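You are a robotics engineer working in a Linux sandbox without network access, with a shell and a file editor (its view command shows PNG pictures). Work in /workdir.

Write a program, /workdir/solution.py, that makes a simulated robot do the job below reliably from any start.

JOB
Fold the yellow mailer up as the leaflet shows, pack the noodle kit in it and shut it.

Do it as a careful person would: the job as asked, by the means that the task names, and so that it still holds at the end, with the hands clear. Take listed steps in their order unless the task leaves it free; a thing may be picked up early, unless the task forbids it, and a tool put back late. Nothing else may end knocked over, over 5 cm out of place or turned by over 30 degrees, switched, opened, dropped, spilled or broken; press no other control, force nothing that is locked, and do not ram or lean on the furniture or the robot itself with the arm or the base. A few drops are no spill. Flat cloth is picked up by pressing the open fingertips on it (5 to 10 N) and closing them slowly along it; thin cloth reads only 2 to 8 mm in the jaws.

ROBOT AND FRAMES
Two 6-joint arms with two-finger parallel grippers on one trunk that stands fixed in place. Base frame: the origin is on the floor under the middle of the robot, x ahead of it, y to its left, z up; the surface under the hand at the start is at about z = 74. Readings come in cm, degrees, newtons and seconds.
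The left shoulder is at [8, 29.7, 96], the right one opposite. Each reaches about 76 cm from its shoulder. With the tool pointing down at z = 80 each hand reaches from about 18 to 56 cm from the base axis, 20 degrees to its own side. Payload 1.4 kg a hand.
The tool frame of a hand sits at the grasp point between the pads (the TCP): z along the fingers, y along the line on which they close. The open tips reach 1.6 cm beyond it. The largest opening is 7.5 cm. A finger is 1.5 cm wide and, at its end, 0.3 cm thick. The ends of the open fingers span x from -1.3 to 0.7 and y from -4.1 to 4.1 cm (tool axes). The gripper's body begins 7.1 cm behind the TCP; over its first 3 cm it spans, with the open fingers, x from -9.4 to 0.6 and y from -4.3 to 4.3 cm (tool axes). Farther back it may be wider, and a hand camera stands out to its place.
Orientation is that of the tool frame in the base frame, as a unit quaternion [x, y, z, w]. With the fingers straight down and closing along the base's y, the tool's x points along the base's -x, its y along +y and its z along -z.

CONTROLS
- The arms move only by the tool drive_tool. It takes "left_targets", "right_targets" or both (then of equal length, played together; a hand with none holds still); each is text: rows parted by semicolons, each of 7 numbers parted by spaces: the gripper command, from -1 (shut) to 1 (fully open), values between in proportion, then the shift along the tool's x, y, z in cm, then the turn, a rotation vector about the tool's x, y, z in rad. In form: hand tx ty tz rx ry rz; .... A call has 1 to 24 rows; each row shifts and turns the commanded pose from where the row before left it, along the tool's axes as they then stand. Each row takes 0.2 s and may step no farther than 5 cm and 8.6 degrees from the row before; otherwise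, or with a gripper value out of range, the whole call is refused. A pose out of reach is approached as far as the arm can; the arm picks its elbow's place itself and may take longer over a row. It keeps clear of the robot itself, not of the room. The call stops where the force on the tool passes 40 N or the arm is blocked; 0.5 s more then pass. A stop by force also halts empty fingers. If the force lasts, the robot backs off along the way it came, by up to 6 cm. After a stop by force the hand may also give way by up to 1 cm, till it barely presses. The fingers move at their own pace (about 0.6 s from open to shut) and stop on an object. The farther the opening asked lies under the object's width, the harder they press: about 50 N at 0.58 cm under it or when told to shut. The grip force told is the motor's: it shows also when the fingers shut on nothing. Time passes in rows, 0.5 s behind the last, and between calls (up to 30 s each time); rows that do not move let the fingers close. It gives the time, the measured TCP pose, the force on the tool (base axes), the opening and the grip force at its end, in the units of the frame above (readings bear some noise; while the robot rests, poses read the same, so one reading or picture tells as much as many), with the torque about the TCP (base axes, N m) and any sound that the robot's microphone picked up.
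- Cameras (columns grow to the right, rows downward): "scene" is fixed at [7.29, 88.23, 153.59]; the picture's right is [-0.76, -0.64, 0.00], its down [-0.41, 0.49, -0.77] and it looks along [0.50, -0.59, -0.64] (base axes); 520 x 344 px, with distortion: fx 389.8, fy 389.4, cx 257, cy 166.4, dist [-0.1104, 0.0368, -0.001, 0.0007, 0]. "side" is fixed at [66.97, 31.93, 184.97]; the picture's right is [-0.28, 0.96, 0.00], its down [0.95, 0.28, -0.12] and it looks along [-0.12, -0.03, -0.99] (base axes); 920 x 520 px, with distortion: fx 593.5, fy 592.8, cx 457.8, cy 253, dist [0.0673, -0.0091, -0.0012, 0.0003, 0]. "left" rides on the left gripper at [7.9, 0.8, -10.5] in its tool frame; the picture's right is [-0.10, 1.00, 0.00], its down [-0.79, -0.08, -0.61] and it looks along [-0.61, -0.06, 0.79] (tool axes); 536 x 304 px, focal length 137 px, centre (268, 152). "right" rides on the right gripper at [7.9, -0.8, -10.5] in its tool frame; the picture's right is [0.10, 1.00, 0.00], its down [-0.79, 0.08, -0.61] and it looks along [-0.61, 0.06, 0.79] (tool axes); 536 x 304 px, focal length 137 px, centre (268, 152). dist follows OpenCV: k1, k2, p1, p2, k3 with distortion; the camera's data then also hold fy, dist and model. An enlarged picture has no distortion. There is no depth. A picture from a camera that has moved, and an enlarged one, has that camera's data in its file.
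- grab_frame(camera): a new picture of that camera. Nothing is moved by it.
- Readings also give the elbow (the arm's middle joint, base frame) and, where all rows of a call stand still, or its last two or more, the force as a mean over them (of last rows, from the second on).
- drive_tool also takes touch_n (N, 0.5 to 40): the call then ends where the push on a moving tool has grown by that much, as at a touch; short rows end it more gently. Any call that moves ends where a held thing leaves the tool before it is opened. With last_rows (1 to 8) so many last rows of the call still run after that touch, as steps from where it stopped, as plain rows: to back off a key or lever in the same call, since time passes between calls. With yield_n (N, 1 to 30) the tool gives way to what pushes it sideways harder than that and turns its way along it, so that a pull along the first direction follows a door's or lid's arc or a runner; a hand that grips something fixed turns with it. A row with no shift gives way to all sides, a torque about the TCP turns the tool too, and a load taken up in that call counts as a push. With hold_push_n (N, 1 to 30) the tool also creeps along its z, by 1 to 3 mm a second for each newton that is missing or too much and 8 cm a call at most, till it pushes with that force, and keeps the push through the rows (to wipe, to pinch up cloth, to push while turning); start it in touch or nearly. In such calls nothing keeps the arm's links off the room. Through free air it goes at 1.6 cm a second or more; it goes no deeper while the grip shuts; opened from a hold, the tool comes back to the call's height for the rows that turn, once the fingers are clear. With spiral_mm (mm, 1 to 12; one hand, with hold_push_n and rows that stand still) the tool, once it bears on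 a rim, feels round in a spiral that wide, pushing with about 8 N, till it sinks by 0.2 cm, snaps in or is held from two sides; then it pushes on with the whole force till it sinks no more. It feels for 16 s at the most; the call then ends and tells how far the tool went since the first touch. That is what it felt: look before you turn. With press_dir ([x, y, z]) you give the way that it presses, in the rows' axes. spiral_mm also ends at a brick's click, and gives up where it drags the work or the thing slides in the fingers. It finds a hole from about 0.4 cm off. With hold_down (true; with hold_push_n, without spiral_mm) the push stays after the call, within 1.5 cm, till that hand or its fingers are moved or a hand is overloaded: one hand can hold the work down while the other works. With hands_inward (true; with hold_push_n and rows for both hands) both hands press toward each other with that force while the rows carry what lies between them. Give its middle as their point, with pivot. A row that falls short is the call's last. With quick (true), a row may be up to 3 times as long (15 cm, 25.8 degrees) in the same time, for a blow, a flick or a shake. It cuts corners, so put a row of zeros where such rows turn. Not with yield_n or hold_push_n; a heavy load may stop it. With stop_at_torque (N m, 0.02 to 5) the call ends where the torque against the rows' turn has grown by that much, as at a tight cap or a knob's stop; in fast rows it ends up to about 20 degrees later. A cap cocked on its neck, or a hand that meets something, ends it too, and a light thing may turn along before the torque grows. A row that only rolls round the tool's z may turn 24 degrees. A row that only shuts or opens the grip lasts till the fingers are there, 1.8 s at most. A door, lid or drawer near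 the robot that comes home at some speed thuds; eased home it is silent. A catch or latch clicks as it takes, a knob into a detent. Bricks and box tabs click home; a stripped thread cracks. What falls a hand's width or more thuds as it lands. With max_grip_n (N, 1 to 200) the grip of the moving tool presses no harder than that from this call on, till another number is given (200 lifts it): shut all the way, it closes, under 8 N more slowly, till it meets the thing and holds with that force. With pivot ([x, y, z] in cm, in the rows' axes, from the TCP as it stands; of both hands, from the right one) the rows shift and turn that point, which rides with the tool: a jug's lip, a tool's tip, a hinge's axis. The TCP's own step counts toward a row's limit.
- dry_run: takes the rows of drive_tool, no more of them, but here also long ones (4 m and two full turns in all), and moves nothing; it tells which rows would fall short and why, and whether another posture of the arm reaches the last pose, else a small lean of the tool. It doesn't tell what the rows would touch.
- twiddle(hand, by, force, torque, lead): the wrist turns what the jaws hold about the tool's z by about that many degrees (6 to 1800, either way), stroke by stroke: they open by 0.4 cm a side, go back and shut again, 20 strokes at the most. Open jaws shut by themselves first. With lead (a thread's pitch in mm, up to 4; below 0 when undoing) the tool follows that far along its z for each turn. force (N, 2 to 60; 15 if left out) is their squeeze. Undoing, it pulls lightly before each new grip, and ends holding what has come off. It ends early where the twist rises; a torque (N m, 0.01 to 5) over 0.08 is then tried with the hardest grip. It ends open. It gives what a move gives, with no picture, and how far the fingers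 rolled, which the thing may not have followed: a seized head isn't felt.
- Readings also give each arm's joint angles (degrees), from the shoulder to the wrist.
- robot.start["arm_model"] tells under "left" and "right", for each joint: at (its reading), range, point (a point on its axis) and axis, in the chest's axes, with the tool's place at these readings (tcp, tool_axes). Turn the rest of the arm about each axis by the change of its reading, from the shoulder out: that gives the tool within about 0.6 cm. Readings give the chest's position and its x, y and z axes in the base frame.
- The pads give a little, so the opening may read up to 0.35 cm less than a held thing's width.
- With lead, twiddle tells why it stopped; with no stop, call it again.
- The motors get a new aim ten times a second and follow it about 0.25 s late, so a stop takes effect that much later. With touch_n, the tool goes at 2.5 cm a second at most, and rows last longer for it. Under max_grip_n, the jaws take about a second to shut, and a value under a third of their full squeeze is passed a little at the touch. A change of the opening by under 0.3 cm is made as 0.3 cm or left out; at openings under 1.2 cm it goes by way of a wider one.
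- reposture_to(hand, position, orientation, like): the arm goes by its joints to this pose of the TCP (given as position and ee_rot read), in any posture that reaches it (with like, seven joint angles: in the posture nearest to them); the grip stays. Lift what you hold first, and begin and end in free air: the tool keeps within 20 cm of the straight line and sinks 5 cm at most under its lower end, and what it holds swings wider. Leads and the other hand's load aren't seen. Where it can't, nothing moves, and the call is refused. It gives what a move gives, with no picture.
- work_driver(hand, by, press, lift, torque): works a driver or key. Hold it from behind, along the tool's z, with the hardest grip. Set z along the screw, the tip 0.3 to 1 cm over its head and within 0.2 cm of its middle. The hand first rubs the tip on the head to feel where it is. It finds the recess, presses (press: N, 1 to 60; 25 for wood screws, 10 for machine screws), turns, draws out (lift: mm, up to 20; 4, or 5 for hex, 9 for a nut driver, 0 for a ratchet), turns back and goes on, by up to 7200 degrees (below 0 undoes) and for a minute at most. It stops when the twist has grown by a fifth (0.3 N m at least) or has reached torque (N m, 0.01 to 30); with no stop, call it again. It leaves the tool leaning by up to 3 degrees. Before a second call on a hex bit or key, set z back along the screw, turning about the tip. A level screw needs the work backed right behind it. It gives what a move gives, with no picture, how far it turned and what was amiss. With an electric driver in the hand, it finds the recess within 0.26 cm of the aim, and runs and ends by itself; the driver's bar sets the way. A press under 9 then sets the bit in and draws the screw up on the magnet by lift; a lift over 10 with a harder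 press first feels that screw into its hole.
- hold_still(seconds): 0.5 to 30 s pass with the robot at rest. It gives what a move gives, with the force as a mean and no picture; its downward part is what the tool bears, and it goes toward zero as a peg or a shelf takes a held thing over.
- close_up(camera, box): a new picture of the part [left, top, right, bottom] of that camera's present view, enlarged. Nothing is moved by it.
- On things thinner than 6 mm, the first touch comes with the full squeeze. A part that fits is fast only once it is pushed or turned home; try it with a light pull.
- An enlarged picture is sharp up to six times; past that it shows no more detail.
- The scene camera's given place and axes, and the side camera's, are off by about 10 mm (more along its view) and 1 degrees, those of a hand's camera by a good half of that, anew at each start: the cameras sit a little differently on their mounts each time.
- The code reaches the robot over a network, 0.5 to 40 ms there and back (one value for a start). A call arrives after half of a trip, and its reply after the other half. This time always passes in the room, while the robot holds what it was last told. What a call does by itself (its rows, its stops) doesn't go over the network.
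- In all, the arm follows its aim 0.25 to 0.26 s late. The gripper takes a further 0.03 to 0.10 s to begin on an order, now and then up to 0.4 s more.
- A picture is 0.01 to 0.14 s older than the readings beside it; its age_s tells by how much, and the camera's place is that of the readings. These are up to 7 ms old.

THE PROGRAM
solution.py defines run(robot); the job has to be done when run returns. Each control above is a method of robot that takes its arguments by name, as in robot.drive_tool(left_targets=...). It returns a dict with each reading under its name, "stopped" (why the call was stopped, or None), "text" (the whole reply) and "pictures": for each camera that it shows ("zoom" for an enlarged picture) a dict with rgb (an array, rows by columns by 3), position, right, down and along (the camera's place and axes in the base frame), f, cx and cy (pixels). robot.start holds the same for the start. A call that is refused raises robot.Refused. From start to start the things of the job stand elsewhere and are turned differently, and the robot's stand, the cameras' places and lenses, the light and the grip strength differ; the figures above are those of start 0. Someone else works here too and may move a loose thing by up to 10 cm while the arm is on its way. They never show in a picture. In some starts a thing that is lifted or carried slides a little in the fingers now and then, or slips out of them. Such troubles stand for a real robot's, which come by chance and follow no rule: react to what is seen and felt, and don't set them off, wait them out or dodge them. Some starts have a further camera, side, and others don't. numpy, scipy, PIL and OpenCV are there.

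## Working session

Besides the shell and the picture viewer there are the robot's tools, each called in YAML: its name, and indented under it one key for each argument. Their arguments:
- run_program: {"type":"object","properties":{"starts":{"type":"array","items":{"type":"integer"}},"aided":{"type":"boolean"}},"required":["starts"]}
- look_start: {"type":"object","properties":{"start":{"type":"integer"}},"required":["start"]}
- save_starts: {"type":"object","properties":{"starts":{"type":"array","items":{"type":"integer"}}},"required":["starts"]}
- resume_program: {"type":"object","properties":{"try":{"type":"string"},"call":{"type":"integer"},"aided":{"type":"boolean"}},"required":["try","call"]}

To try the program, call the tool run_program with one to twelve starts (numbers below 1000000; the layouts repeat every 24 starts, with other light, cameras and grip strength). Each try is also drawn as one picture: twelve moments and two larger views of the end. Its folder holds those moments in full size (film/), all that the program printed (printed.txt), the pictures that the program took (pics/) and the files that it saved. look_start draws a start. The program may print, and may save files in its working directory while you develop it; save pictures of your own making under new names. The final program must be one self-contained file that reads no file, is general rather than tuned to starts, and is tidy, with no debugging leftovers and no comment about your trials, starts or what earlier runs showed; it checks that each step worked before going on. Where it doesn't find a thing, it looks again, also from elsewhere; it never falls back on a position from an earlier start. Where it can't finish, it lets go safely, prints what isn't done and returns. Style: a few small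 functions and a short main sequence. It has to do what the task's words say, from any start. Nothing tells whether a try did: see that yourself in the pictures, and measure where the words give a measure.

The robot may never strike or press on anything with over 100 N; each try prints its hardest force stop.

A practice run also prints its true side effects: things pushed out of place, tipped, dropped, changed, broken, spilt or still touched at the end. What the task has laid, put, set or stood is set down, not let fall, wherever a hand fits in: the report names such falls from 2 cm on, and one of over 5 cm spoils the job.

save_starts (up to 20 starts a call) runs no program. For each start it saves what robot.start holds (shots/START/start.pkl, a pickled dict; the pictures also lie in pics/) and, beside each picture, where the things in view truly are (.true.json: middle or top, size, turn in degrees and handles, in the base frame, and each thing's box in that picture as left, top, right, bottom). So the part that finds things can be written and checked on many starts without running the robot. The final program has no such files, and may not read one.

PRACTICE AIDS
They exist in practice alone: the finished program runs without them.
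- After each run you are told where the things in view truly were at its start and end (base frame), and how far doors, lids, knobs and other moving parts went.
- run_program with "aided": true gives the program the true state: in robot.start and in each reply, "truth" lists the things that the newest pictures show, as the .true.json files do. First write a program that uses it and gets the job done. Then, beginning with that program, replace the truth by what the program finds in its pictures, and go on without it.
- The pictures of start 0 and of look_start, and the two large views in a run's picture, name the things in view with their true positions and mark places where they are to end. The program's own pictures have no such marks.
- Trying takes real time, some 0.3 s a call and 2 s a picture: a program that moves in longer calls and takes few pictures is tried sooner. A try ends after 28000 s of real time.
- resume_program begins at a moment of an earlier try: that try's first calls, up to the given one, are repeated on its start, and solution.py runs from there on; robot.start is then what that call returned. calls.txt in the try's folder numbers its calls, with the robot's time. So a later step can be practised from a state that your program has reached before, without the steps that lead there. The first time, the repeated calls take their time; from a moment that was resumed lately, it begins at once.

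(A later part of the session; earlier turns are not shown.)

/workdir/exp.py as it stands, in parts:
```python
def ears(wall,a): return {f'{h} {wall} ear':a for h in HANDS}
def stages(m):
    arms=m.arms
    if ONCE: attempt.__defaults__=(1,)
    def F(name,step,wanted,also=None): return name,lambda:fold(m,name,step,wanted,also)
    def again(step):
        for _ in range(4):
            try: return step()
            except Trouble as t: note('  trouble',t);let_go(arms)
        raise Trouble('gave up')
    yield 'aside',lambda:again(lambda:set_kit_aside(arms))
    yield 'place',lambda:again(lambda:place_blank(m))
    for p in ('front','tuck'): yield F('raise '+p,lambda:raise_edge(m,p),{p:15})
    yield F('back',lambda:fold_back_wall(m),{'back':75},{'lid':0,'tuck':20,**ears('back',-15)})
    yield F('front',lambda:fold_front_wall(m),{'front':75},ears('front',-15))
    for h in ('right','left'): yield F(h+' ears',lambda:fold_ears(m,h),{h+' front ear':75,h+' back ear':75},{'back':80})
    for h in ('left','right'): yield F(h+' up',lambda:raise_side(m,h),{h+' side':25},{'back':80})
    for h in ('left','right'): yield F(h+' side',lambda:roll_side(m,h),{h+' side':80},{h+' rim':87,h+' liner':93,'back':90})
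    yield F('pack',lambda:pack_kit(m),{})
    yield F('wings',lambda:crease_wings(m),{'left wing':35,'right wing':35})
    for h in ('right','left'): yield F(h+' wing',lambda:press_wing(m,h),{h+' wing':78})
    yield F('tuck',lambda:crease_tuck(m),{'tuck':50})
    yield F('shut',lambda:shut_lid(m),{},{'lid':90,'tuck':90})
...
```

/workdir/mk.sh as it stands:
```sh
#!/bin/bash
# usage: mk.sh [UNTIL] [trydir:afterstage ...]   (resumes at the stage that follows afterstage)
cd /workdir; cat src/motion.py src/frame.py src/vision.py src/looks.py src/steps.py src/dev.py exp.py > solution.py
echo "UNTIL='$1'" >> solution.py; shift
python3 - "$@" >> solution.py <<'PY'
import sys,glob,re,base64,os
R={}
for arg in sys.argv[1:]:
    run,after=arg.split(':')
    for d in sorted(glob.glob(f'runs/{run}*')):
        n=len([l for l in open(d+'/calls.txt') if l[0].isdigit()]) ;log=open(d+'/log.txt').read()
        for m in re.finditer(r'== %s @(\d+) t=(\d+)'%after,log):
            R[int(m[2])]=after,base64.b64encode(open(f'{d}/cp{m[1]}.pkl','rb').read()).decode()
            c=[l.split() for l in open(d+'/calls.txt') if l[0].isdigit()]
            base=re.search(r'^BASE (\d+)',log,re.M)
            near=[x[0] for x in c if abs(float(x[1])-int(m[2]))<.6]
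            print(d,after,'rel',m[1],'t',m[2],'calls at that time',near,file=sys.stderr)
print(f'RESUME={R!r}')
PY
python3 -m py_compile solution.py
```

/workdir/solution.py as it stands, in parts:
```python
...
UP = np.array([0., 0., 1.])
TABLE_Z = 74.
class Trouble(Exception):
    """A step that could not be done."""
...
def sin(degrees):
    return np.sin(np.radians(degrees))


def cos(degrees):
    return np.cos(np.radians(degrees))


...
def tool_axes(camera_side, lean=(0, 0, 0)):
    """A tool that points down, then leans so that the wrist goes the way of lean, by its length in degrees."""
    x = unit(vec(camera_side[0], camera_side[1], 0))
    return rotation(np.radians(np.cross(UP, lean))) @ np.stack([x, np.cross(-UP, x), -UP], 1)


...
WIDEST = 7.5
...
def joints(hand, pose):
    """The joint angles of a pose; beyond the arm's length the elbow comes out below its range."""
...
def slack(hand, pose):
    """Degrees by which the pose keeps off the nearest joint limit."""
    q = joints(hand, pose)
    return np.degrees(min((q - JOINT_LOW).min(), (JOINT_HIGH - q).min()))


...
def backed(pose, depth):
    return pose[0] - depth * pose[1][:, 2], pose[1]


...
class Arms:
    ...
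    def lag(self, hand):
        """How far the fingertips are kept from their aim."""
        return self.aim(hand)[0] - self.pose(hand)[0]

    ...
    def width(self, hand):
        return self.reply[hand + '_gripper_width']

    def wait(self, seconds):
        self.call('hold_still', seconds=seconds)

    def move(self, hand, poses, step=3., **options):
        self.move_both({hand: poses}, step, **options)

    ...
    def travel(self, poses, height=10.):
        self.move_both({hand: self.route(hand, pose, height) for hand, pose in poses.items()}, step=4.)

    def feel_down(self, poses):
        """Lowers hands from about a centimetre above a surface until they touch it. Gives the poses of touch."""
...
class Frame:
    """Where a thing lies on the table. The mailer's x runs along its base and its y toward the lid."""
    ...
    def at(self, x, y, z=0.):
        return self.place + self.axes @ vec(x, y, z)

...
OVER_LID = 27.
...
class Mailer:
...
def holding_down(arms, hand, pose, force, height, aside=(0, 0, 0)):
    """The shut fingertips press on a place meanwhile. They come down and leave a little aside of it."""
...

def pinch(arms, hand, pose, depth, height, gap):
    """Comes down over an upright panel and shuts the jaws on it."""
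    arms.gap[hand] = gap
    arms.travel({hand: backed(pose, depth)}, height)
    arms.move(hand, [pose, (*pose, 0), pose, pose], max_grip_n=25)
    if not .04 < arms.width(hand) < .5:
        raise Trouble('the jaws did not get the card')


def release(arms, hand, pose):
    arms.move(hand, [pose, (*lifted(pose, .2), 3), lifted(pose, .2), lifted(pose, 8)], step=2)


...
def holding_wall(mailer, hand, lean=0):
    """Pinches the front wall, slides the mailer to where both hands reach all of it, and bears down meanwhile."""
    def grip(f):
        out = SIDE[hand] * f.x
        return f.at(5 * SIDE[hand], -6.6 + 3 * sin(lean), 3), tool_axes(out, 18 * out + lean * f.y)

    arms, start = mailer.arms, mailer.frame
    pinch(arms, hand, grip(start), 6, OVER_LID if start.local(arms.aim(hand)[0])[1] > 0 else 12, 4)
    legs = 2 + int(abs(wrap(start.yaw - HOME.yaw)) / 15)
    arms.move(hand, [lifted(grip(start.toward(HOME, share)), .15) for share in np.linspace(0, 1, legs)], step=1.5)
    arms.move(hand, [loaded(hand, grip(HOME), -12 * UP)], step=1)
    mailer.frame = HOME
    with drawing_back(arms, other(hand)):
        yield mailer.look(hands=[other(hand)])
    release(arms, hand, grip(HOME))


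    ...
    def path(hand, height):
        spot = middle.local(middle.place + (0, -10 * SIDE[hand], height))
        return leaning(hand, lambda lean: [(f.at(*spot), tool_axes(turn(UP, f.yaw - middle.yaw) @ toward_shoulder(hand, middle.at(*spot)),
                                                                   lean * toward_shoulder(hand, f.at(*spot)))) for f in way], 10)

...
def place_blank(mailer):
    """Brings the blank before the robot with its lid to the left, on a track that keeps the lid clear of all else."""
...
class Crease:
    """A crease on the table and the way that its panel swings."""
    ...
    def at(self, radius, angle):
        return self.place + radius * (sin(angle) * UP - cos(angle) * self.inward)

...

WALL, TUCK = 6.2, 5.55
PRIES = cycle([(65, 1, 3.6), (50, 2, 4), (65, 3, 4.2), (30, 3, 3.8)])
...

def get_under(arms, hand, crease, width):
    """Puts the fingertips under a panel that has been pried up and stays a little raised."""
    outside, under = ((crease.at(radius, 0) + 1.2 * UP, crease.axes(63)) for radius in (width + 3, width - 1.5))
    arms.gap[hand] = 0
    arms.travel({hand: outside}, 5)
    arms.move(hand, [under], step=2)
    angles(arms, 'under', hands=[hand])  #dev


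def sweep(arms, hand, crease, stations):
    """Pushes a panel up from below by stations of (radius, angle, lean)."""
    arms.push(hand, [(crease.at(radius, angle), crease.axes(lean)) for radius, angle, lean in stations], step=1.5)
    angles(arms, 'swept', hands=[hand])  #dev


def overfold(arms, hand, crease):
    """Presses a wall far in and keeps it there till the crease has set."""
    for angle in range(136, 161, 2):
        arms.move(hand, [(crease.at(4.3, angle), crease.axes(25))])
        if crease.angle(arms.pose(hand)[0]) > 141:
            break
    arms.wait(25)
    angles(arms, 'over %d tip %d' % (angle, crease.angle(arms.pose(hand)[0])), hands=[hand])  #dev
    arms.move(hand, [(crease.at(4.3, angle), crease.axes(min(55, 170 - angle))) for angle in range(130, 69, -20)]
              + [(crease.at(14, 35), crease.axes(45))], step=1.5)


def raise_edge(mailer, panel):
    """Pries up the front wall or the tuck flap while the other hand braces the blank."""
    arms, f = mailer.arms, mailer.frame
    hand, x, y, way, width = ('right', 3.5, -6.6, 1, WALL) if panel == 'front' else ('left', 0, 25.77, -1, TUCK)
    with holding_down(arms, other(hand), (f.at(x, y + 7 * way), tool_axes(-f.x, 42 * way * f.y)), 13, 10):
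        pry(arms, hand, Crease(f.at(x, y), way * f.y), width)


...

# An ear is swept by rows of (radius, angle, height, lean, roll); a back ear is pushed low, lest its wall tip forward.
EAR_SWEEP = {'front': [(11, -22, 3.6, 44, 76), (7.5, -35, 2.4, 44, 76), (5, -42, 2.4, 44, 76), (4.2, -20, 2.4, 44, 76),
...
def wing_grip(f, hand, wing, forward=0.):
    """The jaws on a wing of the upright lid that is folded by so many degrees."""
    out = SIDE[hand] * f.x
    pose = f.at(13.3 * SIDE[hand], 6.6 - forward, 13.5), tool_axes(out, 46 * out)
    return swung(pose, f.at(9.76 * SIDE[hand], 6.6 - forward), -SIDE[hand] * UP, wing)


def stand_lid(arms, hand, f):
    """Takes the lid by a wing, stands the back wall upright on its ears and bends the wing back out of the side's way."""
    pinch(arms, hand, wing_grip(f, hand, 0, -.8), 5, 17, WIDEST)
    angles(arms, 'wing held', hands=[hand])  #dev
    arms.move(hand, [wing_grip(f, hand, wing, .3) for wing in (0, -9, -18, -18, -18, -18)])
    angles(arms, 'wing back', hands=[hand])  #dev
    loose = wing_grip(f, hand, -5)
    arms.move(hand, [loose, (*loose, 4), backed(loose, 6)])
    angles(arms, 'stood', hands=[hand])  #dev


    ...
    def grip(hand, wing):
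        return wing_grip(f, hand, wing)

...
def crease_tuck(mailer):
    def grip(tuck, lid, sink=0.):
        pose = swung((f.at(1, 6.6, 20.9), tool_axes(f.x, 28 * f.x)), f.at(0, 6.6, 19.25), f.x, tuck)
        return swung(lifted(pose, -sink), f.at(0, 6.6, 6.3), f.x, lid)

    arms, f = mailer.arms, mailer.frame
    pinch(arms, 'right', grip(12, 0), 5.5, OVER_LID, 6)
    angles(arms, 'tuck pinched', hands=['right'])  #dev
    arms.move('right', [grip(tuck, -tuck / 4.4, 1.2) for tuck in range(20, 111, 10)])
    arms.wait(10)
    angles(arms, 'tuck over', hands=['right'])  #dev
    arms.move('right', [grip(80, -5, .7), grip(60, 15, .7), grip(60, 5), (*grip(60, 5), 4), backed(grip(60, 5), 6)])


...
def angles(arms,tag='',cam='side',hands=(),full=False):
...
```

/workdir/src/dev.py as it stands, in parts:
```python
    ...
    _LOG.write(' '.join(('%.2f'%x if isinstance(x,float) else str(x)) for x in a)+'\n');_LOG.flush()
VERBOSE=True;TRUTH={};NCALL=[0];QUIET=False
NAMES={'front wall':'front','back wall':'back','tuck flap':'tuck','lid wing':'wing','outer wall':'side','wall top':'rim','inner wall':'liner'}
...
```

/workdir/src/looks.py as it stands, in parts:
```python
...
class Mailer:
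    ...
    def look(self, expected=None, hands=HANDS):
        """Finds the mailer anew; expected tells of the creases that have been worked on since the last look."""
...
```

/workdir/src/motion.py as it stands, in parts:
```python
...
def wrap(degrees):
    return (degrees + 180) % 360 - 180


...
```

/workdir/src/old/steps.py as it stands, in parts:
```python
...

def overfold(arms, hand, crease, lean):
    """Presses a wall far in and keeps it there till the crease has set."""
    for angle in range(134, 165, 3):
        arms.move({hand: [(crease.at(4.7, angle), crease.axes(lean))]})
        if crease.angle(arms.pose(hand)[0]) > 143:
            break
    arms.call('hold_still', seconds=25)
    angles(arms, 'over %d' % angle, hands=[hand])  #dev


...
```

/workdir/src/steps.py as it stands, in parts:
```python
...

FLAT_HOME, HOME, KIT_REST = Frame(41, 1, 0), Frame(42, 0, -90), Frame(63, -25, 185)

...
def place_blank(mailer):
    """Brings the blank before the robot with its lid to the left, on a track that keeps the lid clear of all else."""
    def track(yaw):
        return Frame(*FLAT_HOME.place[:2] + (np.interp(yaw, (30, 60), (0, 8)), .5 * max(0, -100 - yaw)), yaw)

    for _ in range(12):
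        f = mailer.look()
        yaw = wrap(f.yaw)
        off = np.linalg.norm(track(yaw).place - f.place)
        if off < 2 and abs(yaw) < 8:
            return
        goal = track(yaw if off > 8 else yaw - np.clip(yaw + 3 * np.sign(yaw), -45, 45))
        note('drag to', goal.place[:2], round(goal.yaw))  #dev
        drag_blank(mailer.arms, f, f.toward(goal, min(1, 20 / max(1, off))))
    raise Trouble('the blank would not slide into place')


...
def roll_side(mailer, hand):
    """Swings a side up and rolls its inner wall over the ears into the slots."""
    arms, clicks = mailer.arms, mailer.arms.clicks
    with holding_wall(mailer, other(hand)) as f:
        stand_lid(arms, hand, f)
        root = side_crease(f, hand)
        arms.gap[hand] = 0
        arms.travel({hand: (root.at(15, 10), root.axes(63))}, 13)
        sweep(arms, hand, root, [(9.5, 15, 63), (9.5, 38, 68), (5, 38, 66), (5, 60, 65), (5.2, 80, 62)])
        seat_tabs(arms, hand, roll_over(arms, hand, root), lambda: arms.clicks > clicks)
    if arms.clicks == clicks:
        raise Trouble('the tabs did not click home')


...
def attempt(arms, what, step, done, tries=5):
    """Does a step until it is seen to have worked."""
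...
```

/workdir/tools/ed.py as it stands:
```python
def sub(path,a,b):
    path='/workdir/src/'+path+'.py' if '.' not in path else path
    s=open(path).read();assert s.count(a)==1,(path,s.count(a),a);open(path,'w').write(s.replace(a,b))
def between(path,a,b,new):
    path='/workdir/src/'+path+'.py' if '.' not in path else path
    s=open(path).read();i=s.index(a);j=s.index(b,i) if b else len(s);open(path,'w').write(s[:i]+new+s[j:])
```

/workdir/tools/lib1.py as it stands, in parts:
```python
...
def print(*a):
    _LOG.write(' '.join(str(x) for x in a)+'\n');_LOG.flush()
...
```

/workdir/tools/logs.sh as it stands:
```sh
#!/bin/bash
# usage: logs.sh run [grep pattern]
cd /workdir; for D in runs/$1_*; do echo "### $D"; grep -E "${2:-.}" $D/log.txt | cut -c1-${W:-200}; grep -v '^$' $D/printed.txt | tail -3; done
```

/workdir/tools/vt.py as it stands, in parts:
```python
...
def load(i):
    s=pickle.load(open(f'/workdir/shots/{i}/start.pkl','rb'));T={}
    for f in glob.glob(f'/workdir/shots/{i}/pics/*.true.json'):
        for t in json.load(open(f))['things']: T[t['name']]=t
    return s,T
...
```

resume_program:
  try: "119_start5"
  call: 401
  aided: true

```text
start 5: the program ran to its end; ended at 840 s after 65 calls; force stops 0; side effects: none; picture: runs/131_start5/film.png
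truly, at the start (base frame, cm): yellow mailer middle [47.0, 17.9, 74.1], turned -79.0 degrees; noodle kit middle [55.2, -10.6, 76.0], turned 151.0 degrees; yellow mailer inside top [47.4, 18.0, 74.2], turned -79.0 degrees; yellow mailer left front ear middle [35.0, 29.1, 74.1], turned to -0.0 degrees (shut 90.0, open 0.0); yellow mailer front wall middle [37.5, 16.0, 74.1], turned to 0.0 degrees (shut 90.0, open 0.0); yellow mailer left outer wall middle [44.3, 31.4, 74.1], turned to 0.0 degrees (shut 90.0, open 0.0); yellow mailer left wall top middle [43.6, 34.6, 74.1], turned to 0.0 degrees (shut 90.0, open 0.0); yellow mailer left inner wall middle [43.0, 37.9, 74.1], turned to 0.0 degrees (shut 90.0, open 0.0); yellow mailer right front ear middle [40.3, 3.0, 74.1], turned to -0.0 degrees (shut 90.0, open 0.0); yellow mailer left back ear middle [53.7, 32.9, 74.1], turned to 0.0 degrees (shut 90.0, open 0.0); yellow mailer back wall middle [56.5, 19.9, 74.1], turned to -0.0 degrees (shut 90.0, open 0.0); yellow mailer right outer wall middle [49.7, 4.5, 74.1], turned to 0.0 degrees (shut 90.0, open 0.0); yellow mailer right wall top middle [50.4, 1.3, 74.1], turned to -0.0 degrees (shut 90.0, open 0.0); yellow mailer right back ear middle [59.0, 6.8, 74.1], turned to 0.0 degrees (shut 90.0, open 0.0); yellow mailer right inner wall middle [51.0, -2.0, 74.1], turned to -0.0 degrees (shut 90.0, open 0.0); yellow mailer left lid wing middle [63.7, 33.7, 74.1], turned to 0.0 degrees (shut 90.0, open 0.0)
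truly, at the end (base frame, cm): yellow mailer middle [42.3, -0.4, 74.1], turned -92.0 degrees; noodle kit middle [62.3, -24.8, 75.9], turned -176.0 degrees; yellow mailer inside top [42.7, -0.4, 74.2], turned -92.0 degrees; yellow mailer right inner wall middle [41.8, -19.1, 79.5], turned to 0.6 degrees (shut 90.0, open 0.0); yellow mailer right lid wing middle [49.3, -12.7, 87.0], turned to 0.3 degrees (shut 90.0, open 0.0); yellow mailer right wall top middle [41.8, -16.4, 77.6], turned to 0.7 degrees (shut 90.0, open 0.0); yellow mailer left lid wing middle [49.9, 11.5, 87.0], turned to 1.4 degrees (shut 90.0, open 0.0); yellow mailer left wall top middle [42.7, 14.1, 79.2], turned to 29.5 degrees (shut 90.0, open 0.0); yellow mailer left inner wall middle [42.6, 11.3, 80.7], turned to 74.3 degrees (shut 90.0, open 0.0); yellow mailer right outer wall middle [41.9, -13.6, 75.8], turned to 33.1 degrees (shut 90.0, open 0.0); yellow mailer left outer wall middle [42.6, 12.1, 76.5], turned to 51.6 degrees (shut 90.0, open 0.0); yellow mailer right back ear middle [46.1, -10.8, 77.4], turned to 91.3 degrees (shut 90.0, open 0.0); yellow mailer left back ear middle [46.6, 9.9, 77.4], turned to 88.1 degrees (shut 90.0, open 0.0); yellow mailer right front ear middle [38.2, -10.6, 77.2], turned to 90.1 degrees (shut 90.0, open 0.0); yellow mailer left front ear middle [38.8, 10.1, 77.2], turned to 89.6 degrees (shut 90.0, open 0.0); yellow mailer lid middle [49.6, -0.6, 86.7], turned to 9.1 degrees (shut 90.0, open 0.0)
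truly, parts that move: yellow mailer left front ear turns from 90 (shut) to 0 (open) degrees: -0 at the start, -0 to 93.3 on the way, 89.6 at the end; yellow mailer front wall turns from 90 (shut) to 0 (open) degrees: 0 at the start, 0 to 89.3 on the way, 87.7 at the end; yellow mailer left outer wall turns from 90 (shut) to 0 (open) degrees: 0 at the start, 0 to 90.5 on the way, 51.6 at the end; yellow mailer left wall top turns from 90 (shut) to 0 (open) degrees: 0 at the start, 0 to 55.6 on the way, 29.5 at the end; yellow mailer left inner wall turns from 90 (shut) to 0 (open) degrees: 0 at the start, 0 to 126 on the way, 74.3 at the end; yellow mailer right front ear turns from 90 (shut) to 0 (open) degrees: -0 at the start, -0 to 90.2 on the way, 90.1 at the end; yellow mailer left back ear turns from 90 (shut) to 0 (open) degrees: 0 at the start, 0 to 95.4 on the way, 88.1 at the end; yellow mailer back wall turns from 90 (shut) to 0 (open) degrees: -0 at the start, -0 to 83.4 on the way, 83.4 at the end
```

```bash
cd /workdir; W=150 tools/logs.sh 130 'swept|\(20,|\(158|shut|down|heard|rouble|ROUBLE|!'; W=150 tools/logs.sh 131 'swept|\(20,|\(158|shut|down|heard|rouble|ROUBLE|!'
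```

```text
### runs/130_start3
#21 swept:  | r(11.3 -2.8 4.9) lag(0.0 0.3 0.2) F(-1 1 -1)
#23 (20, 2.6, 60): Rli=61 Rri=53 Rsi=82  | r(10.4 -2.6 7.0) lag(-0.0 0.1 0.3) F(1 0 -2) w3.71
#35 (158, 4.2, -9): M(41.8 -0.2 -89 0) Rli=83 Rri=77 li=-2  | r(9.8 -2.7 2.7) lag(0.0 0.2 0.0) F(1 -1 0) w2.58
#37 shut: Rli=116 Rri=64 Rsi=90  | r(10.3 -2.5 2.6) lag(0.0 0.0 -0.1) F(-1 0 6) w0.58
#41 down 0.3: Rli=110 Rri=70  | r(10.2 -2.6 2.6) lag(0.0 0.0 -0.2) F(1 -1 7) w0.65
#43 down 0.6: Rli=98 Rri=82  | r(10.2 -2.6 2.4) lag(0.0 0.0 -0.4) F(-0 -2 10) w0.65
  !#44  heard: click, click
#45 down 0.8: Rli=92 Rri=88  | r(10.3 -2.6 2.3) lag(0.0 0.1 -0.4) F(1 -0 12) w0.65
### runs/131_start5
#21 swept: Lsi=78  | l(-11.9 -2.5 5.0) lag(0.1 -0.0 0.2) F(-2 1 -0)
#23 (20, 2.6, 60): LFea=92 Lli=9 Lri=11 Lsi=90  | l(-10.9 -2.4 7.2) lag(0.1 -0.1 0.0) F(-1 -0 -1) w3.77
  !#34 stopped in row 4 (left hand): the held thing left the tool; the commanded pose is now the measured one
#36 (158, 4.2, -9): Lli=115 Lri=44 ba=82  | l(-9.9 -2.2 2.8) lag(-0.3 -0.3 -0.1) F(0 -1 -0) w2.63
#38 shut: Lli=126 Lri=54  | l(-10.5 -2.2 2.6) lag(-0.2 -0.3 -0.1) F(3 2 6) w0.56
#42 down 0.3:  | l(-10.5 -2.1 2.6) lag(-0.0 -0.0 -0.3) F(-1 -2 6) w0.62
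#44 down 0.6: Lli=124 Lri=55  | l(-10.5 -2.2 2.4) lag(-0.0 -0.0 -0.4) F(1 -2 10) w0.63
#46 down 0.8:  | l(-10.4 -2.1 2.3) lag(-0.0 -0.0 -0.5) F(0 -1 10) w0.64
#48 down 1.0:  | l(-10.4 -2.1 2.0) lag(-0.1 -0.0 -0.4) F(-1 -3 9) w0.62
#50 down 1.1:  | l(-10.4 -2.0 1.8) lag(-0.0 -0.1 -0.3) F(1 -2 11) w0.69
#52 down 1.2:  | l(-10.4 -2.1 1.8) lag(-0.2 -0.0 -0.4) F(-2 -2 9) w0.62
#54 down 1.3:  | l(-10.3 -2.0 1.6) lag(-0.0 -0.1 -0.3) F(2 -0 10) w0.83
#56 down 1.5:  | l(-10.3 -2.0 1.3) lag(-0.2 -0.2 -0.2) F(0 -2 5) w0.67
  trouble in left side the tabs did not click home
TROUBLE left side
```

```bash
cd /workdir; W=190 tools/logs.sh 131 | head -24;  W=190 tools/logs.sh 129 | head -8
```

```text
### runs/131_start5
#7 LOOK 0.94 (42.2 -0.1 -90) err(-0.0 0.0 -0.2) ba=75/75 fr=89/89 LBea=90/90 LFea=90/90 Lsi=35/34? RBea=92/91 RFea=90/90 Rsi=33/33 tu=20/23?
#10 wing held: M(42.2 -0.4 -92 0) LBea=90 Lsi=34 Lwi=2 RBea=91 RFea=90 Rsi=33 ba=66 fr=89 li=28  | l(-14.3 8.2 14.2) lag(0.5 -1.3 -0.7) F(-6 -0 8) w0.15
#12 wing back: LFea=90 Lwi=-14 ba=68  | l(-14.2 8.7 14.3) lag(0.5 -1.8 -0.8) F(-8 4 14) w0.15
#14 stood: Lwi=2 ba=79 li=13  | l(-18.4 6.8 17.7) lag(0.2 -0.1 -0.0) F(1 -2 0) w3.96
#21 swept: Lsi=78  | l(-11.9 -2.5 5.0) lag(0.1 -0.0 0.2) F(-2 1 -0)
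#23 (20, 2.6, 60): LFea=92 Lli=9 Lri=11 Lsi=90  | l(-10.9 -2.4 7.2) lag(0.1 -0.1 0.0) F(-1 -0 -1) w3.77
#25 (40, 2.8, 58): LBea=92 Lli=13 Lri=25  | l(-10.2 -2.4 6.8) lag(0.0 -0.1 -0.3) F(-3 -1 3) w4.86
#27 (60, 3.1, 55): LBea=94 Lri=46  | l(-9.6 -2.4 5.9) lag(-0.0 -0.1 -0.3) F(-2 -1 2) w5.66
#29 (90, 3.5, 48): Lli=40 Lri=53  | l(-8.8 -2.3 4.6) lag(-0.1 -0.1 -0.3) F(-4 -1 2) w5.67
#31 (120, 3.9, 36): LBea=92 Lli=85 Lri=39  | l(-8.8 -2.2 3.4) lag(-0.2 -0.2 -0.3) F(-1 0 2) w4.63
#33 (142, 4.1, 16): LBea=90 LFea=90 Lli=106 Lri=36  | l(-9.2 -2.1 3.2) lag(-0.2 -0.3 -0.4) F(-0 -1 5) w3.08
  !#34 stopped in row 4 (left hand): the held thing left the tool; the commanded pose is now the measured one
#36 (158, 4.2, -9): Lli=115 Lri=44 ba=82  | l(-9.9 -2.2 2.8) lag(-0.3 -0.3 -0.1) F(0 -1 -0) w2.63
#38 shut: Lli=126 Lri=54  | l(-10.5 -2.2 2.6) lag(-0.2 -0.3 -0.1) F(3 2 6) w0.56
#42 down 0.3:  | l(-10.5 -2.1 2.6) lag(-0.0 -0.0 -0.3) F(-1 -2 6) w0.62
#44 down 0.6: Lli=124 Lri=55  | l(-10.5 -2.2 2.4) lag(-0.0 -0.0 -0.4) F(1 -2 10) w0.63
#46 down 0.8:  | l(-10.4 -2.1 2.3) lag(-0.0 -0.0 -0.5) F(0 -1 10) w0.64
#48 down 1.0:  | l(-10.4 -2.1 2.0) lag(-0.1 -0.0 -0.4) F(-1 -3 9) w0.62
#50 down 1.1:  | l(-10.4 -2.0 1.8) lag(-0.0 -0.1 -0.3) F(1 -2 11) w0.69
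#52 down 1.2:  | l(-10.4 -2.1 1.8) lag(-0.2 -0.0 -0.4) F(-2 -2 9) w0.62
#54 down 1.3:  | l(-10.3 -2.0 1.6) lag(-0.0 -0.1 -0.3) F(2 -0 10) w0.83
#56 down 1.5:  | l(-10.3 -2.0 1.3) lag(-0.2 -0.2 -0.2) F(0 -2 5) w0.67
  trouble in left side the tabs did not click home
### runs/129_start5
#7 LOOK 0.99 (42.1 -0.2 -90) err(-0.2 0.0 -0.4) ba=75/75 fr=89/89 LBea=90/90 LFea=90/90 Lsi=35/34? RBea=92/91 RFea=90/90 Rsi=33/33 tu=20/23?
#10 wing held: M(42.5 -0.7 -93 0) LBea=90 Lsi=34 Lwi=2 RBea=91 RFea=90 Rsi=33 ba=87 fr=89 li=4  | l(-14.4 6.7 13.5) lag(0.3 -0.3 -0.0) F(-2 1 5) w0.14
#12 wing back: Lwi=-14 ba=92 li=1  | l(-14.3 7.1 13.6) lag(0.4 -0.8 -0.1) F(-2 -2 3) w0.14
#14 stood: LFea=90 Lwi=-0 ba=87  | l(-18.6 6.1 17.5) lag(0.2 -0.1 0.2) F(0 0 1) w4.05
#19 swept: Lsi=59  | l(-15.5 -3.1 7.9) lag(-0.0 0.0 0.1) F(-1 1 -1)
#29 shut -9: Lli=106 Lri=74 Lsi=90  | l(-10.6 -2.6 2.8) lag(-0.4 -0.3 -0.4) F(-0 0 10) w0.88
#31 shut -7:  | l(-10.4 -2.6 2.7) lag(-0.6 -0.2 -0.4) F(-3 -4 10) w0.73
```

```bash
cd /workdir; cat > t.py <<'E'
import sys;sys.path.insert(0,'tools')
from ed import *
between('steps','def pinch(','def release(','''def pinch(arms, hand, poses, depth, height, gap):
    """Comes down over an upright panel and shuts the jaws on it at the last of the poses."""
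    arms.gap[hand] = gap
    arms.travel({hand: backed(poses[0], depth)}, height)
    arms.move(hand, [*poses, (*poses[-1], 0), poses[-1], poses[-1]], max_grip_n=25)
    if not .04 < arms.width(hand) < .5:
        raise Trouble('the jaws did not get the card')


''')
sub('steps','pinch(arms, hand, grip(start), 6,','pinch(arms, hand, [grip(start)], 6,')
sub('steps',"pinch(arms, 'right', grip(12, 0), 5.5","pinch(arms, 'right', [grip(12, 0)], 5.5")
sub('steps','def stand_lid(arms, hand, f):','def stand_lid(mailer, hand):')
sub('steps','''    pinch(arms, hand, wing_grip(f, hand, 0, -.8), 5, 17, WIDEST)
''','''    arms, f = mailer.arms, mailer.frame
    behind = 14.5 * cos(mailer.folds['back'])
    pinch(arms, hand, [wing_grip(f, hand, 0, -behind), wing_grip(f, hand, 0)], 5, 17, WIDEST)
''')
sub('steps','stand_lid(arms, hand, f)\n','stand_lid(mailer, hand)\n')
between('steps','WALL, TUCK =','def get_under(','''WALL, BASE, LID = 6.2, 13.2, 24.7
PRIES = cycle([(45, 3, 2.5), (60, 8, 2.8), (75, 5, 2.2)])


def pry(arms, hand, crease, width):
    """Takes the flat blank up about a crease: the fingertips push against its edge and carry it up.
    Where they lose the edge, they try with another twist, lean and push."""
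    for twist, lean, push in islice(PRIES, 4):
        axes = tool_axes(crease.along * cos(twist) + crease.inward * sin(twist), 9 * crease.along + lean * crease.inward)
        arms.gap[hand] = 0
        arms.travel({hand: (crease.at(width + 1.8, 0) + 2 * UP, axes)}, 4)
        table = arms.feel_down({hand: (crease.at(width + 1.8, 0) + UP, axes)})[hand][0][2] - TABLE_Z
        edge = lambda angle, inside: (crease.at(width, angle) + inside * crease.inward + table * UP, axes)
        arms.move(hand, [edge(-1.2, -1.8), edge(-1.2, push)], step=.7)
        arms.move(hand, [edge(angle, push) for angle in (*np.arange(-.6, 3.1, .6), *range(5, 45, 3))])
        angles(arms, 'pried %d %d %.1f table %.2f' % (twist, lean, push, table), hands=[hand])  #dev
        kept = arms.lag(hand) @ crease.inward > .6
        if kept:
            arms.wait(5)
        arms.move(hand, [edge(40, -2), edge(25, -5)], step=2)
        if kept:
            return
    raise Trouble('the edge of the blank could not be lifted')


''')
between('steps','def raise_edge(','# An ear is swept','''def bracing_base(mailer):
    f = mailer.frame
    return holding_down(mailer.arms, 'left', (f.at(0, 1.5), tool_axes(-f.x, -42 * f.x - 9 * f.y)), 16, OVER_LID, -4 * f.y)


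def front_crease(f):
    return Crease(f.at(3.5, -6.6), f.y)


def raise_ends(mailer):
    """Bends the back and the front crease so far that both ends of the blank stay off the table."""
    place_blank(mailer)
    arms, f = mailer.arms, mailer.frame
    with holding_down(arms, 'left', (f.at(3, 9.7), tool_axes(-f.x, 42 * f.y)), 18, 10):
        pry(arms, 'right', Crease(f.at(3, 6.6), f.y), BASE + WALL)
        get_under(arms, 'right', front_crease(f), WALL)
    with bracing_base(mailer):
        sweep(arms, 'right', front_crease(f), [(4.3, 30, 62), (4.3, 60, 60)])
        arms.move('right', [(front_crease(f).at(10, 20), front_crease(f).axes(60))])


def fold_back_wall(mailer):
    arms, f = mailer.arms, mailer.frame
    crease = Crease(f.at(0, 6.6), -f.y)
    with holding_down(arms, 'right', (f.at(0, -5), tool_axes(-f.x, -45 * f.y)), 18, 10):
        get_under(arms, 'left', crease, LID)
        sweep(arms, 'left', crease, [(22, 5, 64), (22, 15, 66), (22, 25, 68), (21, 38, 70), (18, 50, 72), (13, 65, 72), (11, 85, 68),
                                     (8, 100, 62), (4.6, 105, 58), (4.3, 120, 50)])
        overfold(arms, 'left', crease, 25)


def fold_front_wall(mailer):
    arms, crease = mailer.arms, front_crease(mailer.frame)
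    with bracing_base(mailer):
        get_under(arms, 'right', crease, WALL)
        sweep(arms, 'right', crease, [(4.3, 42, 62), (4.3, 85, 55), (4.3, 115, 42)])
        overfold(arms, 'right', crease, 36)


''')
sub('steps','def overfold(arms, hand, crease):','def overfold(arms, hand, crease, lean):')
sub('steps','crease.axes(25))])','crease.axes(lean))])')
sub('exp.py',"    for p in ('front','tuck'): yield F('raise '+p,lambda:raise_edge(m,p),{p:15})\n","    yield F('raise',lambda:raise_ends(m),{'front':12,'back':4})\n")
sub('exp.py',"{'lid':0,'tuck':20,**ears('back',-15)}","{'lid':0,**ears('back',-7)}")
sub('exp.py',"ears('front',-15)","ears('front',-7)")
sub('exp.py',"{'tuck':50}","{'tuck':45}")
sub('steps',"[grip(12, 0)]","[grip(0, 0)]")
E
python3 t.py; ./mk.sh; cat > t.py <<'E'
import os;os.chdir('/tmp')
import sys;sys.path.insert(0,'/workdir')
from solution import *
for X in (0,-3):
  for x,y in ((41,1),(43,3),(39,3),(43,-1)):
    out=[]
    for yaw in (-8,-4,0,4,8):
        f=Frame(x,y,yaw);c=Crease(f.at(X,6.6),-f.y)
        ps=[(c.at(r,0)+1.2*UP,c.axes(63)) for r in (LID+3,LID-1.5)]+[(c.at(r,a),c.axes(l)) for r,a,l in [(22, 5, 64), (22, 15, 66), (22, 25, 68), (21, 38, 70), (18, 50, 72), (13, 65, 72), (11, 85, 68),(8, 100, 62), (4.6, 105, 58), (4.3, 120, 50),(4.3,146,25)]]
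        s=[slack('left',p) for p in ps];i=np.argmin(s);out.append((i,round(s[i]),round(s[0])))
    print(X,x,y,out)
f=Frame(43,3,-8);c=Crease(f.at(0,6.6),-f.y)
for tilt in (15,25,35): print(tilt,np.degrees(joints('left',(c.at(LID+3,0)+1.2*UP,c.axes(63,tilt)))))
E
python3 t.py
```

```text
0 41 1 [(np.int64(0), 3, 3), (np.int64(0), 15, 15), (np.int64(6), 16, 25), (np.int64(6), 17, 28), (np.int64(5), 17, 27)]
0 43 3 [(np.int64(0), -16, -16), (np.int64(0), 5, 5), (np.int64(6), 15, 17), (np.int64(6), 16, 27), (np.int64(6), 17, 27)]
0 39 3 [(np.int64(0), 0, 0), (np.int64(0), 11, 11), (np.int64(6), 15, 20), (np.int64(6), 16, 27), (np.int64(6), 16, 29)]
0 43 -1 [(np.int64(0), 6, 6), (np.int64(6), 16, 20), (np.int64(6), 17, 26), (np.int64(5), 18, 26), (np.int64(5), 19, 25)]
-3 41 1 [(np.int64(0), 8, 8), (np.int64(6), 15, 18), (np.int64(6), 16, 26), (np.int64(6), 17, 29), (np.int64(5), 17, 28)]
-3 43 3 [(np.int64(0), -4, -4), (np.int64(0), 9, 9), (np.int64(6), 15, 19), (np.int64(6), 16, 28), (np.int64(6), 17, 28)]
-3 39 3 [(np.int64(0), 4, 4), (np.int64(0), 13, 13), (np.int64(6), 15, 21), (np.int64(6), 15, 28), (np.int64(6), 16, 31)]
-3 43 -1 [(np.int64(0), 11, 11), (np.int64(6), 16, 22), (np.int64(6), 17, 27), (np.int64(5), 17, 27), (np.int64(5), 18, 26)]
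15 [ 28.41  96.83  13.75 104.02  57.81  46.7 ]
25 [30.44 75.54 57.17 69.86 63.54 37.07]
35 [32.15 64.33 81.62 38.99 68.08 21.61]
```

```bash
cd /workdir; cat > t.py <<'E'
import sys;sys.path.insert(0,'tools')
from ed import *
sub('steps','Frame(41, 1, 0), Frame(42','Frame(41, 1, 2), Frame(42')
sub('steps','''        yaw = wrap(f.yaw)
        off = np.linalg.norm(track(yaw).place - f.place)
        if off < 2 and abs(yaw) < 8:
            return
        goal = track(yaw if off > 8 else yaw - np.clip(yaw + 3 * np.sign(yaw), -45, 45))
''','''        yaw = wrap(f.yaw)
        off, askew = np.linalg.norm(track(yaw).place - f.place), yaw - FLAT_HOME.yaw
        if off < 2 and abs(askew) < 6:
            return
        goal = track(yaw if off > 8 else yaw - np.clip(askew + 3 * np.sign(askew), -45, 45))
''')
sub('exp.py',"    for h in ('left','right'): yield F(h+' side',lambda:roll_side(m,h),{h+' side':80},{h+' rim':87,h+' liner':93,'back':90})\n","    for h in ('left','right'): yield h+' side',lambda:lock_side(m,h)\n")
open('src/steps.py','a').write('''

def lock_side(mailer, hand):
    def done():
        mailer.look({f'{hand} side': 90, f'{hand} rim': 88, f'{hand} liner': 92, 'back': 88})
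        return mailer.arms.clicks > clicks

    clicks = mailer.arms.clicks
    attempt(mailer.arms, f'the {hand} side is not locked', lambda: roll_side(mailer, hand), done)
''')
sub('steps','''    if arms.clicks == clicks:
        raise Trouble('the tabs did not click home')
''','')
E
python3 t.py; sed -i 's/VERBOSE=True/VERBOSE=False/' src/dev.py; ./mk.sh front '119_start7:place' '119_start1:place'
```

```text
runs/119_start7 place rel 145 t 272 calls at that time ['142', '143', '144', '145']
runs/119_start1 place rel 108 t 213 calls at that time ['105', '106', '107', '108']
```

resume_program:
  try: "119_start7"
  call: 145
  aided: true

```text
start 7: the program ran to its end; ended at 348 s after 50 calls; force stops 0; side effects: none; picture: runs/132_start7/film.png
truly, at the start (base frame, cm): yellow mailer middle [45.9, 27.1, 74.1], turned -62.0 degrees; noodle kit middle [55.8, -16.2, 75.9], turned -62.0 degrees; yellow mailer inside top [46.2, 27.2, 74.2], turned -62.0 degrees; yellow mailer left front ear middle [31.1, 34.3, 74.1], turned to -0.0 degrees (shut 90.0, open 0.0); yellow mailer front wall middle [37.3, 22.5, 74.1], turned to 0.0 degrees (shut 90.0, open 0.0); yellow mailer left outer wall middle [39.4, 39.1, 74.1], turned to 0.0 degrees (shut 90.0, open 0.0); yellow mailer left wall top middle [37.8, 42.1, 74.1], turned to 0.0 degrees (shut 90.0, open 0.0); yellow mailer left inner wall middle [36.2, 45.0, 74.1], turned to 0.0 degrees (shut 90.0, open 0.0); yellow mailer right front ear middle [43.7, 10.8, 74.1], turned to -0.0 degrees (shut 90.0, open 0.0); yellow mailer left back ear middle [48.0, 43.3, 74.1], turned to 0.0 degrees (shut 90.0, open 0.0); yellow mailer back wall middle [54.4, 31.7, 74.1], turned to -0.0 degrees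 (shut 90.0, open 0.0); yellow mailer right outer wall middle [52.3, 15.0, 74.1], turned to 0.0 degrees (shut 90.0, open 0.0); yellow mailer right wall top middle [53.9, 12.1, 74.1], turned to 0.0 degrees (shut 90.0, open 0.0); yellow mailer right inner wall middle [55.5, 9.2, 74.1], turned to 0.0 degrees (shut 90.0, open 0.0); yellow mailer right back ear middle [60.6, 19.9, 74.1], turned to 0.0 degrees (shut 90.0, open 0.0); yellow mailer left lid wing middle [57.3, 47.0, 74.1], turned to 0.0 degrees (shut 90.0, open 0.0)
truly, at the end (base frame, cm): yellow mailer middle [41.5, 3.0, 75.6], turned -3.0 degrees; noodle kit middle [62.7, -24.9, 75.9], turned 5.0 degrees; yellow mailer inside top [41.5, 3.4, 75.6], turned -3.0 degrees; yellow mailer tuck flap middle [42.7, 31.4, 74.1], turned to 0.0 degrees (shut 90.0, open 0.0); yellow mailer lid middle [42.3, 22.1, 74.2], turned to -1.3 degrees (shut 90.0, open 0.0); yellow mailer right lid wing middle [54.4, 21.8, 74.2], turned to 0.2 degrees (shut 90.0, open 0.0); yellow mailer left lid wing middle [30.3, 22.9, 74.2], turned to 0.1 degrees (shut 90.0, open 0.0); yellow mailer back wall middle [41.9, 12.6, 74.2], turned to 14.3 degrees (shut 90.0, open 0.0); yellow mailer front wall middle [41.1, -6.4, 77.9], turned to 0.9 degrees (shut 90.0, open 0.0); yellow mailer right back ear middle [55.2, 11.8, 74.2], turned to 0.2 degrees (shut 90.0, open 0.0); yellow mailer right front ear middle [54.4, -6.8, 77.9], turned to 0.2 degrees (shut 90.0, open 0.0); yellow mailer left back ear middle [28.6, 13.0, 74.2], turned to 0.2 degrees (shut 90.0, open 0.0); yellow mailer left front ear middle [27.8, -5.7, 77.9], turned to 0.3 degrees (shut 90.0, open 0.0); yellow mailer right outer wall middle [55.2, 2.4, 75.6], turned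 to 0.2 degrees (shut 90.0, open 0.0); yellow mailer left outer wall middle [27.8, 3.6, 75.6], turned to 0.0 degrees (shut 90.0, open 0.0); yellow mailer right wall top middle [58.5, 2.3, 75.6], turned to -0.0 degrees (shut 90.0, open 0.0)
truly, parts that move: yellow mailer left front ear turns from 90 (shut) to 0 (open) degrees: -0 at the start, -0 to 0.4 on the way, 0.3 at the end; yellow mailer front wall turns from 90 (shut) to 0 (open) degrees: 0 at the start, -0.1 to 11 on the way, 0.9 at the end; yellow mailer left outer wall turns from 90 (shut) to 0 (open) degrees: 0 at the start, 0 to 0.1 on the way, 0 at the end; yellow mailer left wall top turns from 90 (shut) to 0 (open) degrees: 0 at the start, -0.1 to 0 on the way, -0.1 at the end; yellow mailer left inner wall turns from 90 (shut) to 0 (open) degrees: 0 at the start, -0.1 to 0 on the way, -0.1 at the end; yellow mailer right front ear turns from 90 (shut) to 0 (open) degrees: -0 at the start, -0 to 0.2 on the way, 0.2 at the end; yellow mailer left back ear turns from 90 (shut) to 0 (open) degrees: 0 at the start, 0 to 0.2 on the way, 0.2 at the end; yellow mailer back wall turns from 90 (shut) to 0 (open) degrees: -0 at the start, -0 to 42.1 on the way, 14.3 at the end
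```

resume_program:
  try: "119_start1"
  call: 108
  aided: true

```text
start 1: the program ran to its end; ended at 407 s after 100 calls; force stops 0; side effects: none; picture: runs/133_start1/film.png
truly, at the start (base frame, cm): yellow mailer middle [51.2, 14.7, 74.1], turned 30.0 degrees; noodle kit middle [54.0, -11.8, 75.9], turned -44.0 degrees; yellow mailer inside top [51.0, 15.1, 74.2], turned 30.0 degrees; yellow mailer left lid wing middle [31.0, 25.6, 74.1], turned to 0.0 degrees (shut 90.0, open 0.0); yellow mailer left back ear middle [35.0, 16.4, 74.1], turned to 0.0 degrees (shut 90.0, open 0.0); yellow mailer lid middle [41.6, 31.4, 74.1], turned to 0.0 degrees (shut 90.0, open 0.0); yellow mailer back wall middle [46.4, 23.1, 74.1], turned to -0.0 degrees (shut 90.0, open 0.0); yellow mailer tuck flap middle [37.0, 39.5, 74.1], turned to 0.0 degrees (shut 90.0, open 0.0); yellow mailer left outer wall middle [39.4, 7.9, 74.1], turned to -0.0 degrees (shut 90.0, open 0.0); yellow mailer left wall top middle [36.5, 6.2, 74.1], turned to 0.0 degrees (shut 90.0, open 0.0); yellow mailer left inner wall middle [33.7, 4.6, 74.1], turned to -0.0 degrees (shut 90.0, open 0.0); yellow mailer right lid wing middle [52.0, 37.7, 74.1], turned to 0.0 degrees (shut 90.0, open 0.0); yellow mailer right back ear middle [58.0, 29.7, 74.1], turned to 0.0 degrees (shut 90.0, open 0.0); yellow mailer left front ear middle [44.5, -0.2, 74.1], turned to -0.0 degrees (shut 90.0, open 0.0); yellow mailer front wall middle [56.1, 6.4, 74.1], turned to 0.0 degrees (shut 90.0, open 0.0); yellow mailer right outer wall middle [63.1, 21.6, 74.1], turned to 0.0 degrees (shut 90.0, open 0.0)
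truly, at the end (base frame, cm): yellow mailer middle [41.8, 2.3, 74.1], turned 10.0 degrees; noodle kit middle [63.4, -23.6, 75.9], turned 1.0 degrees; yellow mailer right lid wing middle [52.5, 11.7, 87.0], turned to 0.2 degrees (shut 90.0, open 0.0); yellow mailer lid middle [40.6, 9.7, 86.8], turned to 0.0 degrees (shut 90.0, open 0.0); yellow mailer tuck flap middle [40.5, 10.4, 96.0], turned to 0.7 degrees (shut 90.0, open 0.0); yellow mailer right back ear middle [53.7, 11.7, 77.0], turned to -10.8 degrees (shut 90.0, open 0.0); yellow mailer back wall middle [40.7, 9.0, 77.2], turned to 85.7 degrees (shut 90.0, open 0.0); yellow mailer left lid wing middle [28.6, 7.7, 87.0], turned to 0.1 degrees (shut 90.0, open 0.0); yellow mailer front wall middle [43.0, -4.7, 77.1], turned to 81.0 degrees (shut 90.0, open 0.0); yellow mailer left front ear middle [29.9, -6.9, 77.0], turned to 0.1 degrees (shut 90.0, open 0.0); yellow mailer left back ear middle [27.6, 7.3, 77.0], turned to -10.8 degrees (shut 90.0, open 0.0); yellow mailer right outer wall middle [55.4, 4.5, 74.1], turned to 0.0 degrees (shut 90.0, open 0.0); yellow mailer right front ear middle [56.1, -2.5, 77.0], turned to 0.0 degrees (shut 90.0, open 0.0); yellow mailer right wall top middle [58.6, 5.1, 74.1], turned to -0.0 degrees (shut 90.0, open 0.0); yellow mailer right inner wall middle [61.9, 5.6, 74.1], turned to -0.0 degrees (shut 90.0, open 0.0); yellow mailer left outer wall middle [28.3, 0.0, 74.1], turned to -0.8 degrees (shut 90.0, open 0.0)
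truly, parts that move: yellow mailer left lid wing turns from 90 (shut) to 0 (open) degrees: 0 at the start, 0 to 0.1 on the way, 0.1 at the end; yellow mailer left back ear turns from 90 (shut) to 0 (open) degrees: 0 at the start, -24.1 to 0.1 on the way, -10.8 at the end; yellow mailer lid turns from 90 (shut) to 0 (open) degrees: 0 at the start, -2.4 to 10.4 on the way, 0 at the end; yellow mailer back wall turns from 90 (shut) to 0 (open) degrees: -0 at the start, -0 to 147.9 on the way, 85.7 at the end; yellow mailer tuck flap turns from 90 (shut) to 0 (open) degrees: 0 at the start, 0 to 2 on the way, 0.7 at the end; yellow mailer left outer wall turns from 90 (shut) to 0 (open) degrees: -0 at the start, -0.8 to -0 on the way, -0.8 at the end; yellow mailer left wall top turns from 90 (shut) to 0 (open) degrees: 0 at the start, 0 to 0 on the way, -0 at the end; yellow mailer left inner wall turns from 90 (shut) to 0 (open) degrees: -0 at the start, -0 to -0 on the way, -0 at the end
```

```bash
cd /workdir; W=170 tools/logs.sh 132; W=170 tools/logs.sh 133
```

```text
### runs/132_start7
#3 LOOK 0.91 (41.1 1.1 357) err(-0.1 0.1 -0.0)
touch left 0.36
#19 pried 45 3 2.5 table 0.01: M(41.2 1.0 -3 0)  | r(2.9 -4.8 13.6) lag(-0.0 0.1 -0.1) F(-1 -1 -0)
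#30 pried 60 8 2.8 table -0.04: M(41.2 2.7 -3 42) ba=42 fr=11  | r(2.9 -9.0 13.7) lag(0.1 2.8 -0.3) F(-1 -8 5)
#35 under: M(41.1 1.2 -3 12) ba=12 fr=1  | r(3.6 -11.5 1.3) lag(-0.1 0.1 -0.1) F(-0 0 1)
touch left 0.79
#44 swept: M(41.5 2.8 -3 0) ba=14  | r(3.2 -10.4 3.7) lag(-0.0 -0.1 0.1) F(1 0 -2)
#50 LOOK 0.70 (41.5 2.9 358) err(-0.0 -0.1 0.5) ba=0/14 fr=61/1
TROUBLE raise
### runs/133_start1
#3 LOOK 0.91 (41.2 0.8 6) err(-0.3 0.0 -0.4)
touch left 0.52
#19 pried 45 3 2.5 table -0.12: M(41.4 1.7 5 32) ba=32 fr=55  | r(2.8 -6.6 13.3) lag(-0.1 0.9 0.1) F(-2 -4 1)
#24 under: M(41.5 0.7 5 8) ba=8 fr=28  | r(3.2 -11.0 1.1) lag(0.1 -0.1 0.1) F(1 0 -1)
touch left 0.88
#33 swept: M(41.7 1.2 6 0) fr=54  | r(3.0 -9.3 3.1) lag(-0.1 0.2 0.6) F(0 -3 -1)
#39 LOOK 0.65 (41.5 1.3 6) err(-0.2 -0.0 -0.3) ba=0/9 fr=69/30
== raise @39 t=274
touch right 0.19
#50 under: fr=29  | l(-0.1 29.7 1.1) lag(0.1 -0.0 0.1) F(-0 0 1)
#61 swept: ba=127  | l(0.1 4.3 3.8) lag(-0.2 0.0 -0.0) F(-0 2 -1)
#69 over 146 tip 142: LBea=-24 RBea=-24 ba=148 li=-2  | l(0.1 3.2 2.6) lag(-0.1 -0.1 -0.2) F(-0 3 6)
#75 LOOK 0.87 (41.6 1.2 6) err(-0.0 -0.1 0.0) ba=85/87 LBea=-20/-11 RBea=-14/-11
== back @75 t=345
touch left 0.89
#83 under: M(41.8 1.5 6 0) LBea=-11 RBea=-11 ba=86 li=0  | r(3.3 -11.4 1.2) lag(-0.0 -0.2 0.0) F(1 -1 -0) w0.02
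#87 swept: fr=116  | r(3.4 -5.4 3.5) lag(-0.2 0.2 0.4) F(-0 -4 0)
#94 over 144 tip 143: M(41.8 2.3 9 0) fr=136  | r(3.4 -4.2 2.7) lag(-0.5 -0.2 -0.2) F(0 -1 3) w0.02
#100 LOOK 1.01 (41.7 2.1 10) err(-0.1 -0.2 -0.4) fr=120/81 LFea=25/0 RFea=-6/0
== front @100 t=407
```

```bash
cd /workdir; ls runs/*/look*.pkl | wc -l; du -sh runs; df -h . | tail -1; cat > t.py <<'E'
import pickle,numpy as np,cv2
rows=[]
for p in ('133_start1/look39','133_start1/look100','119_start5/look309','119_start3/look444'):
    d=pickle.load(open(f'/workdir/runs/{p}.pkl','rb'))
    ims=[v[1]['rgb'] for v in d['views']]
    rows.append(np.hstack([ims[0][60:280,110:430]]+[im[:220,70:470] for im in ims[1:]]))
cv2.imwrite('/workdir/v/a.png',np.vstack(rows)[...,::-1])
E
python3 t.py
```

```text
149
2.7G	runs
/dev/vda        252G  4.2G   77G   6% /
```

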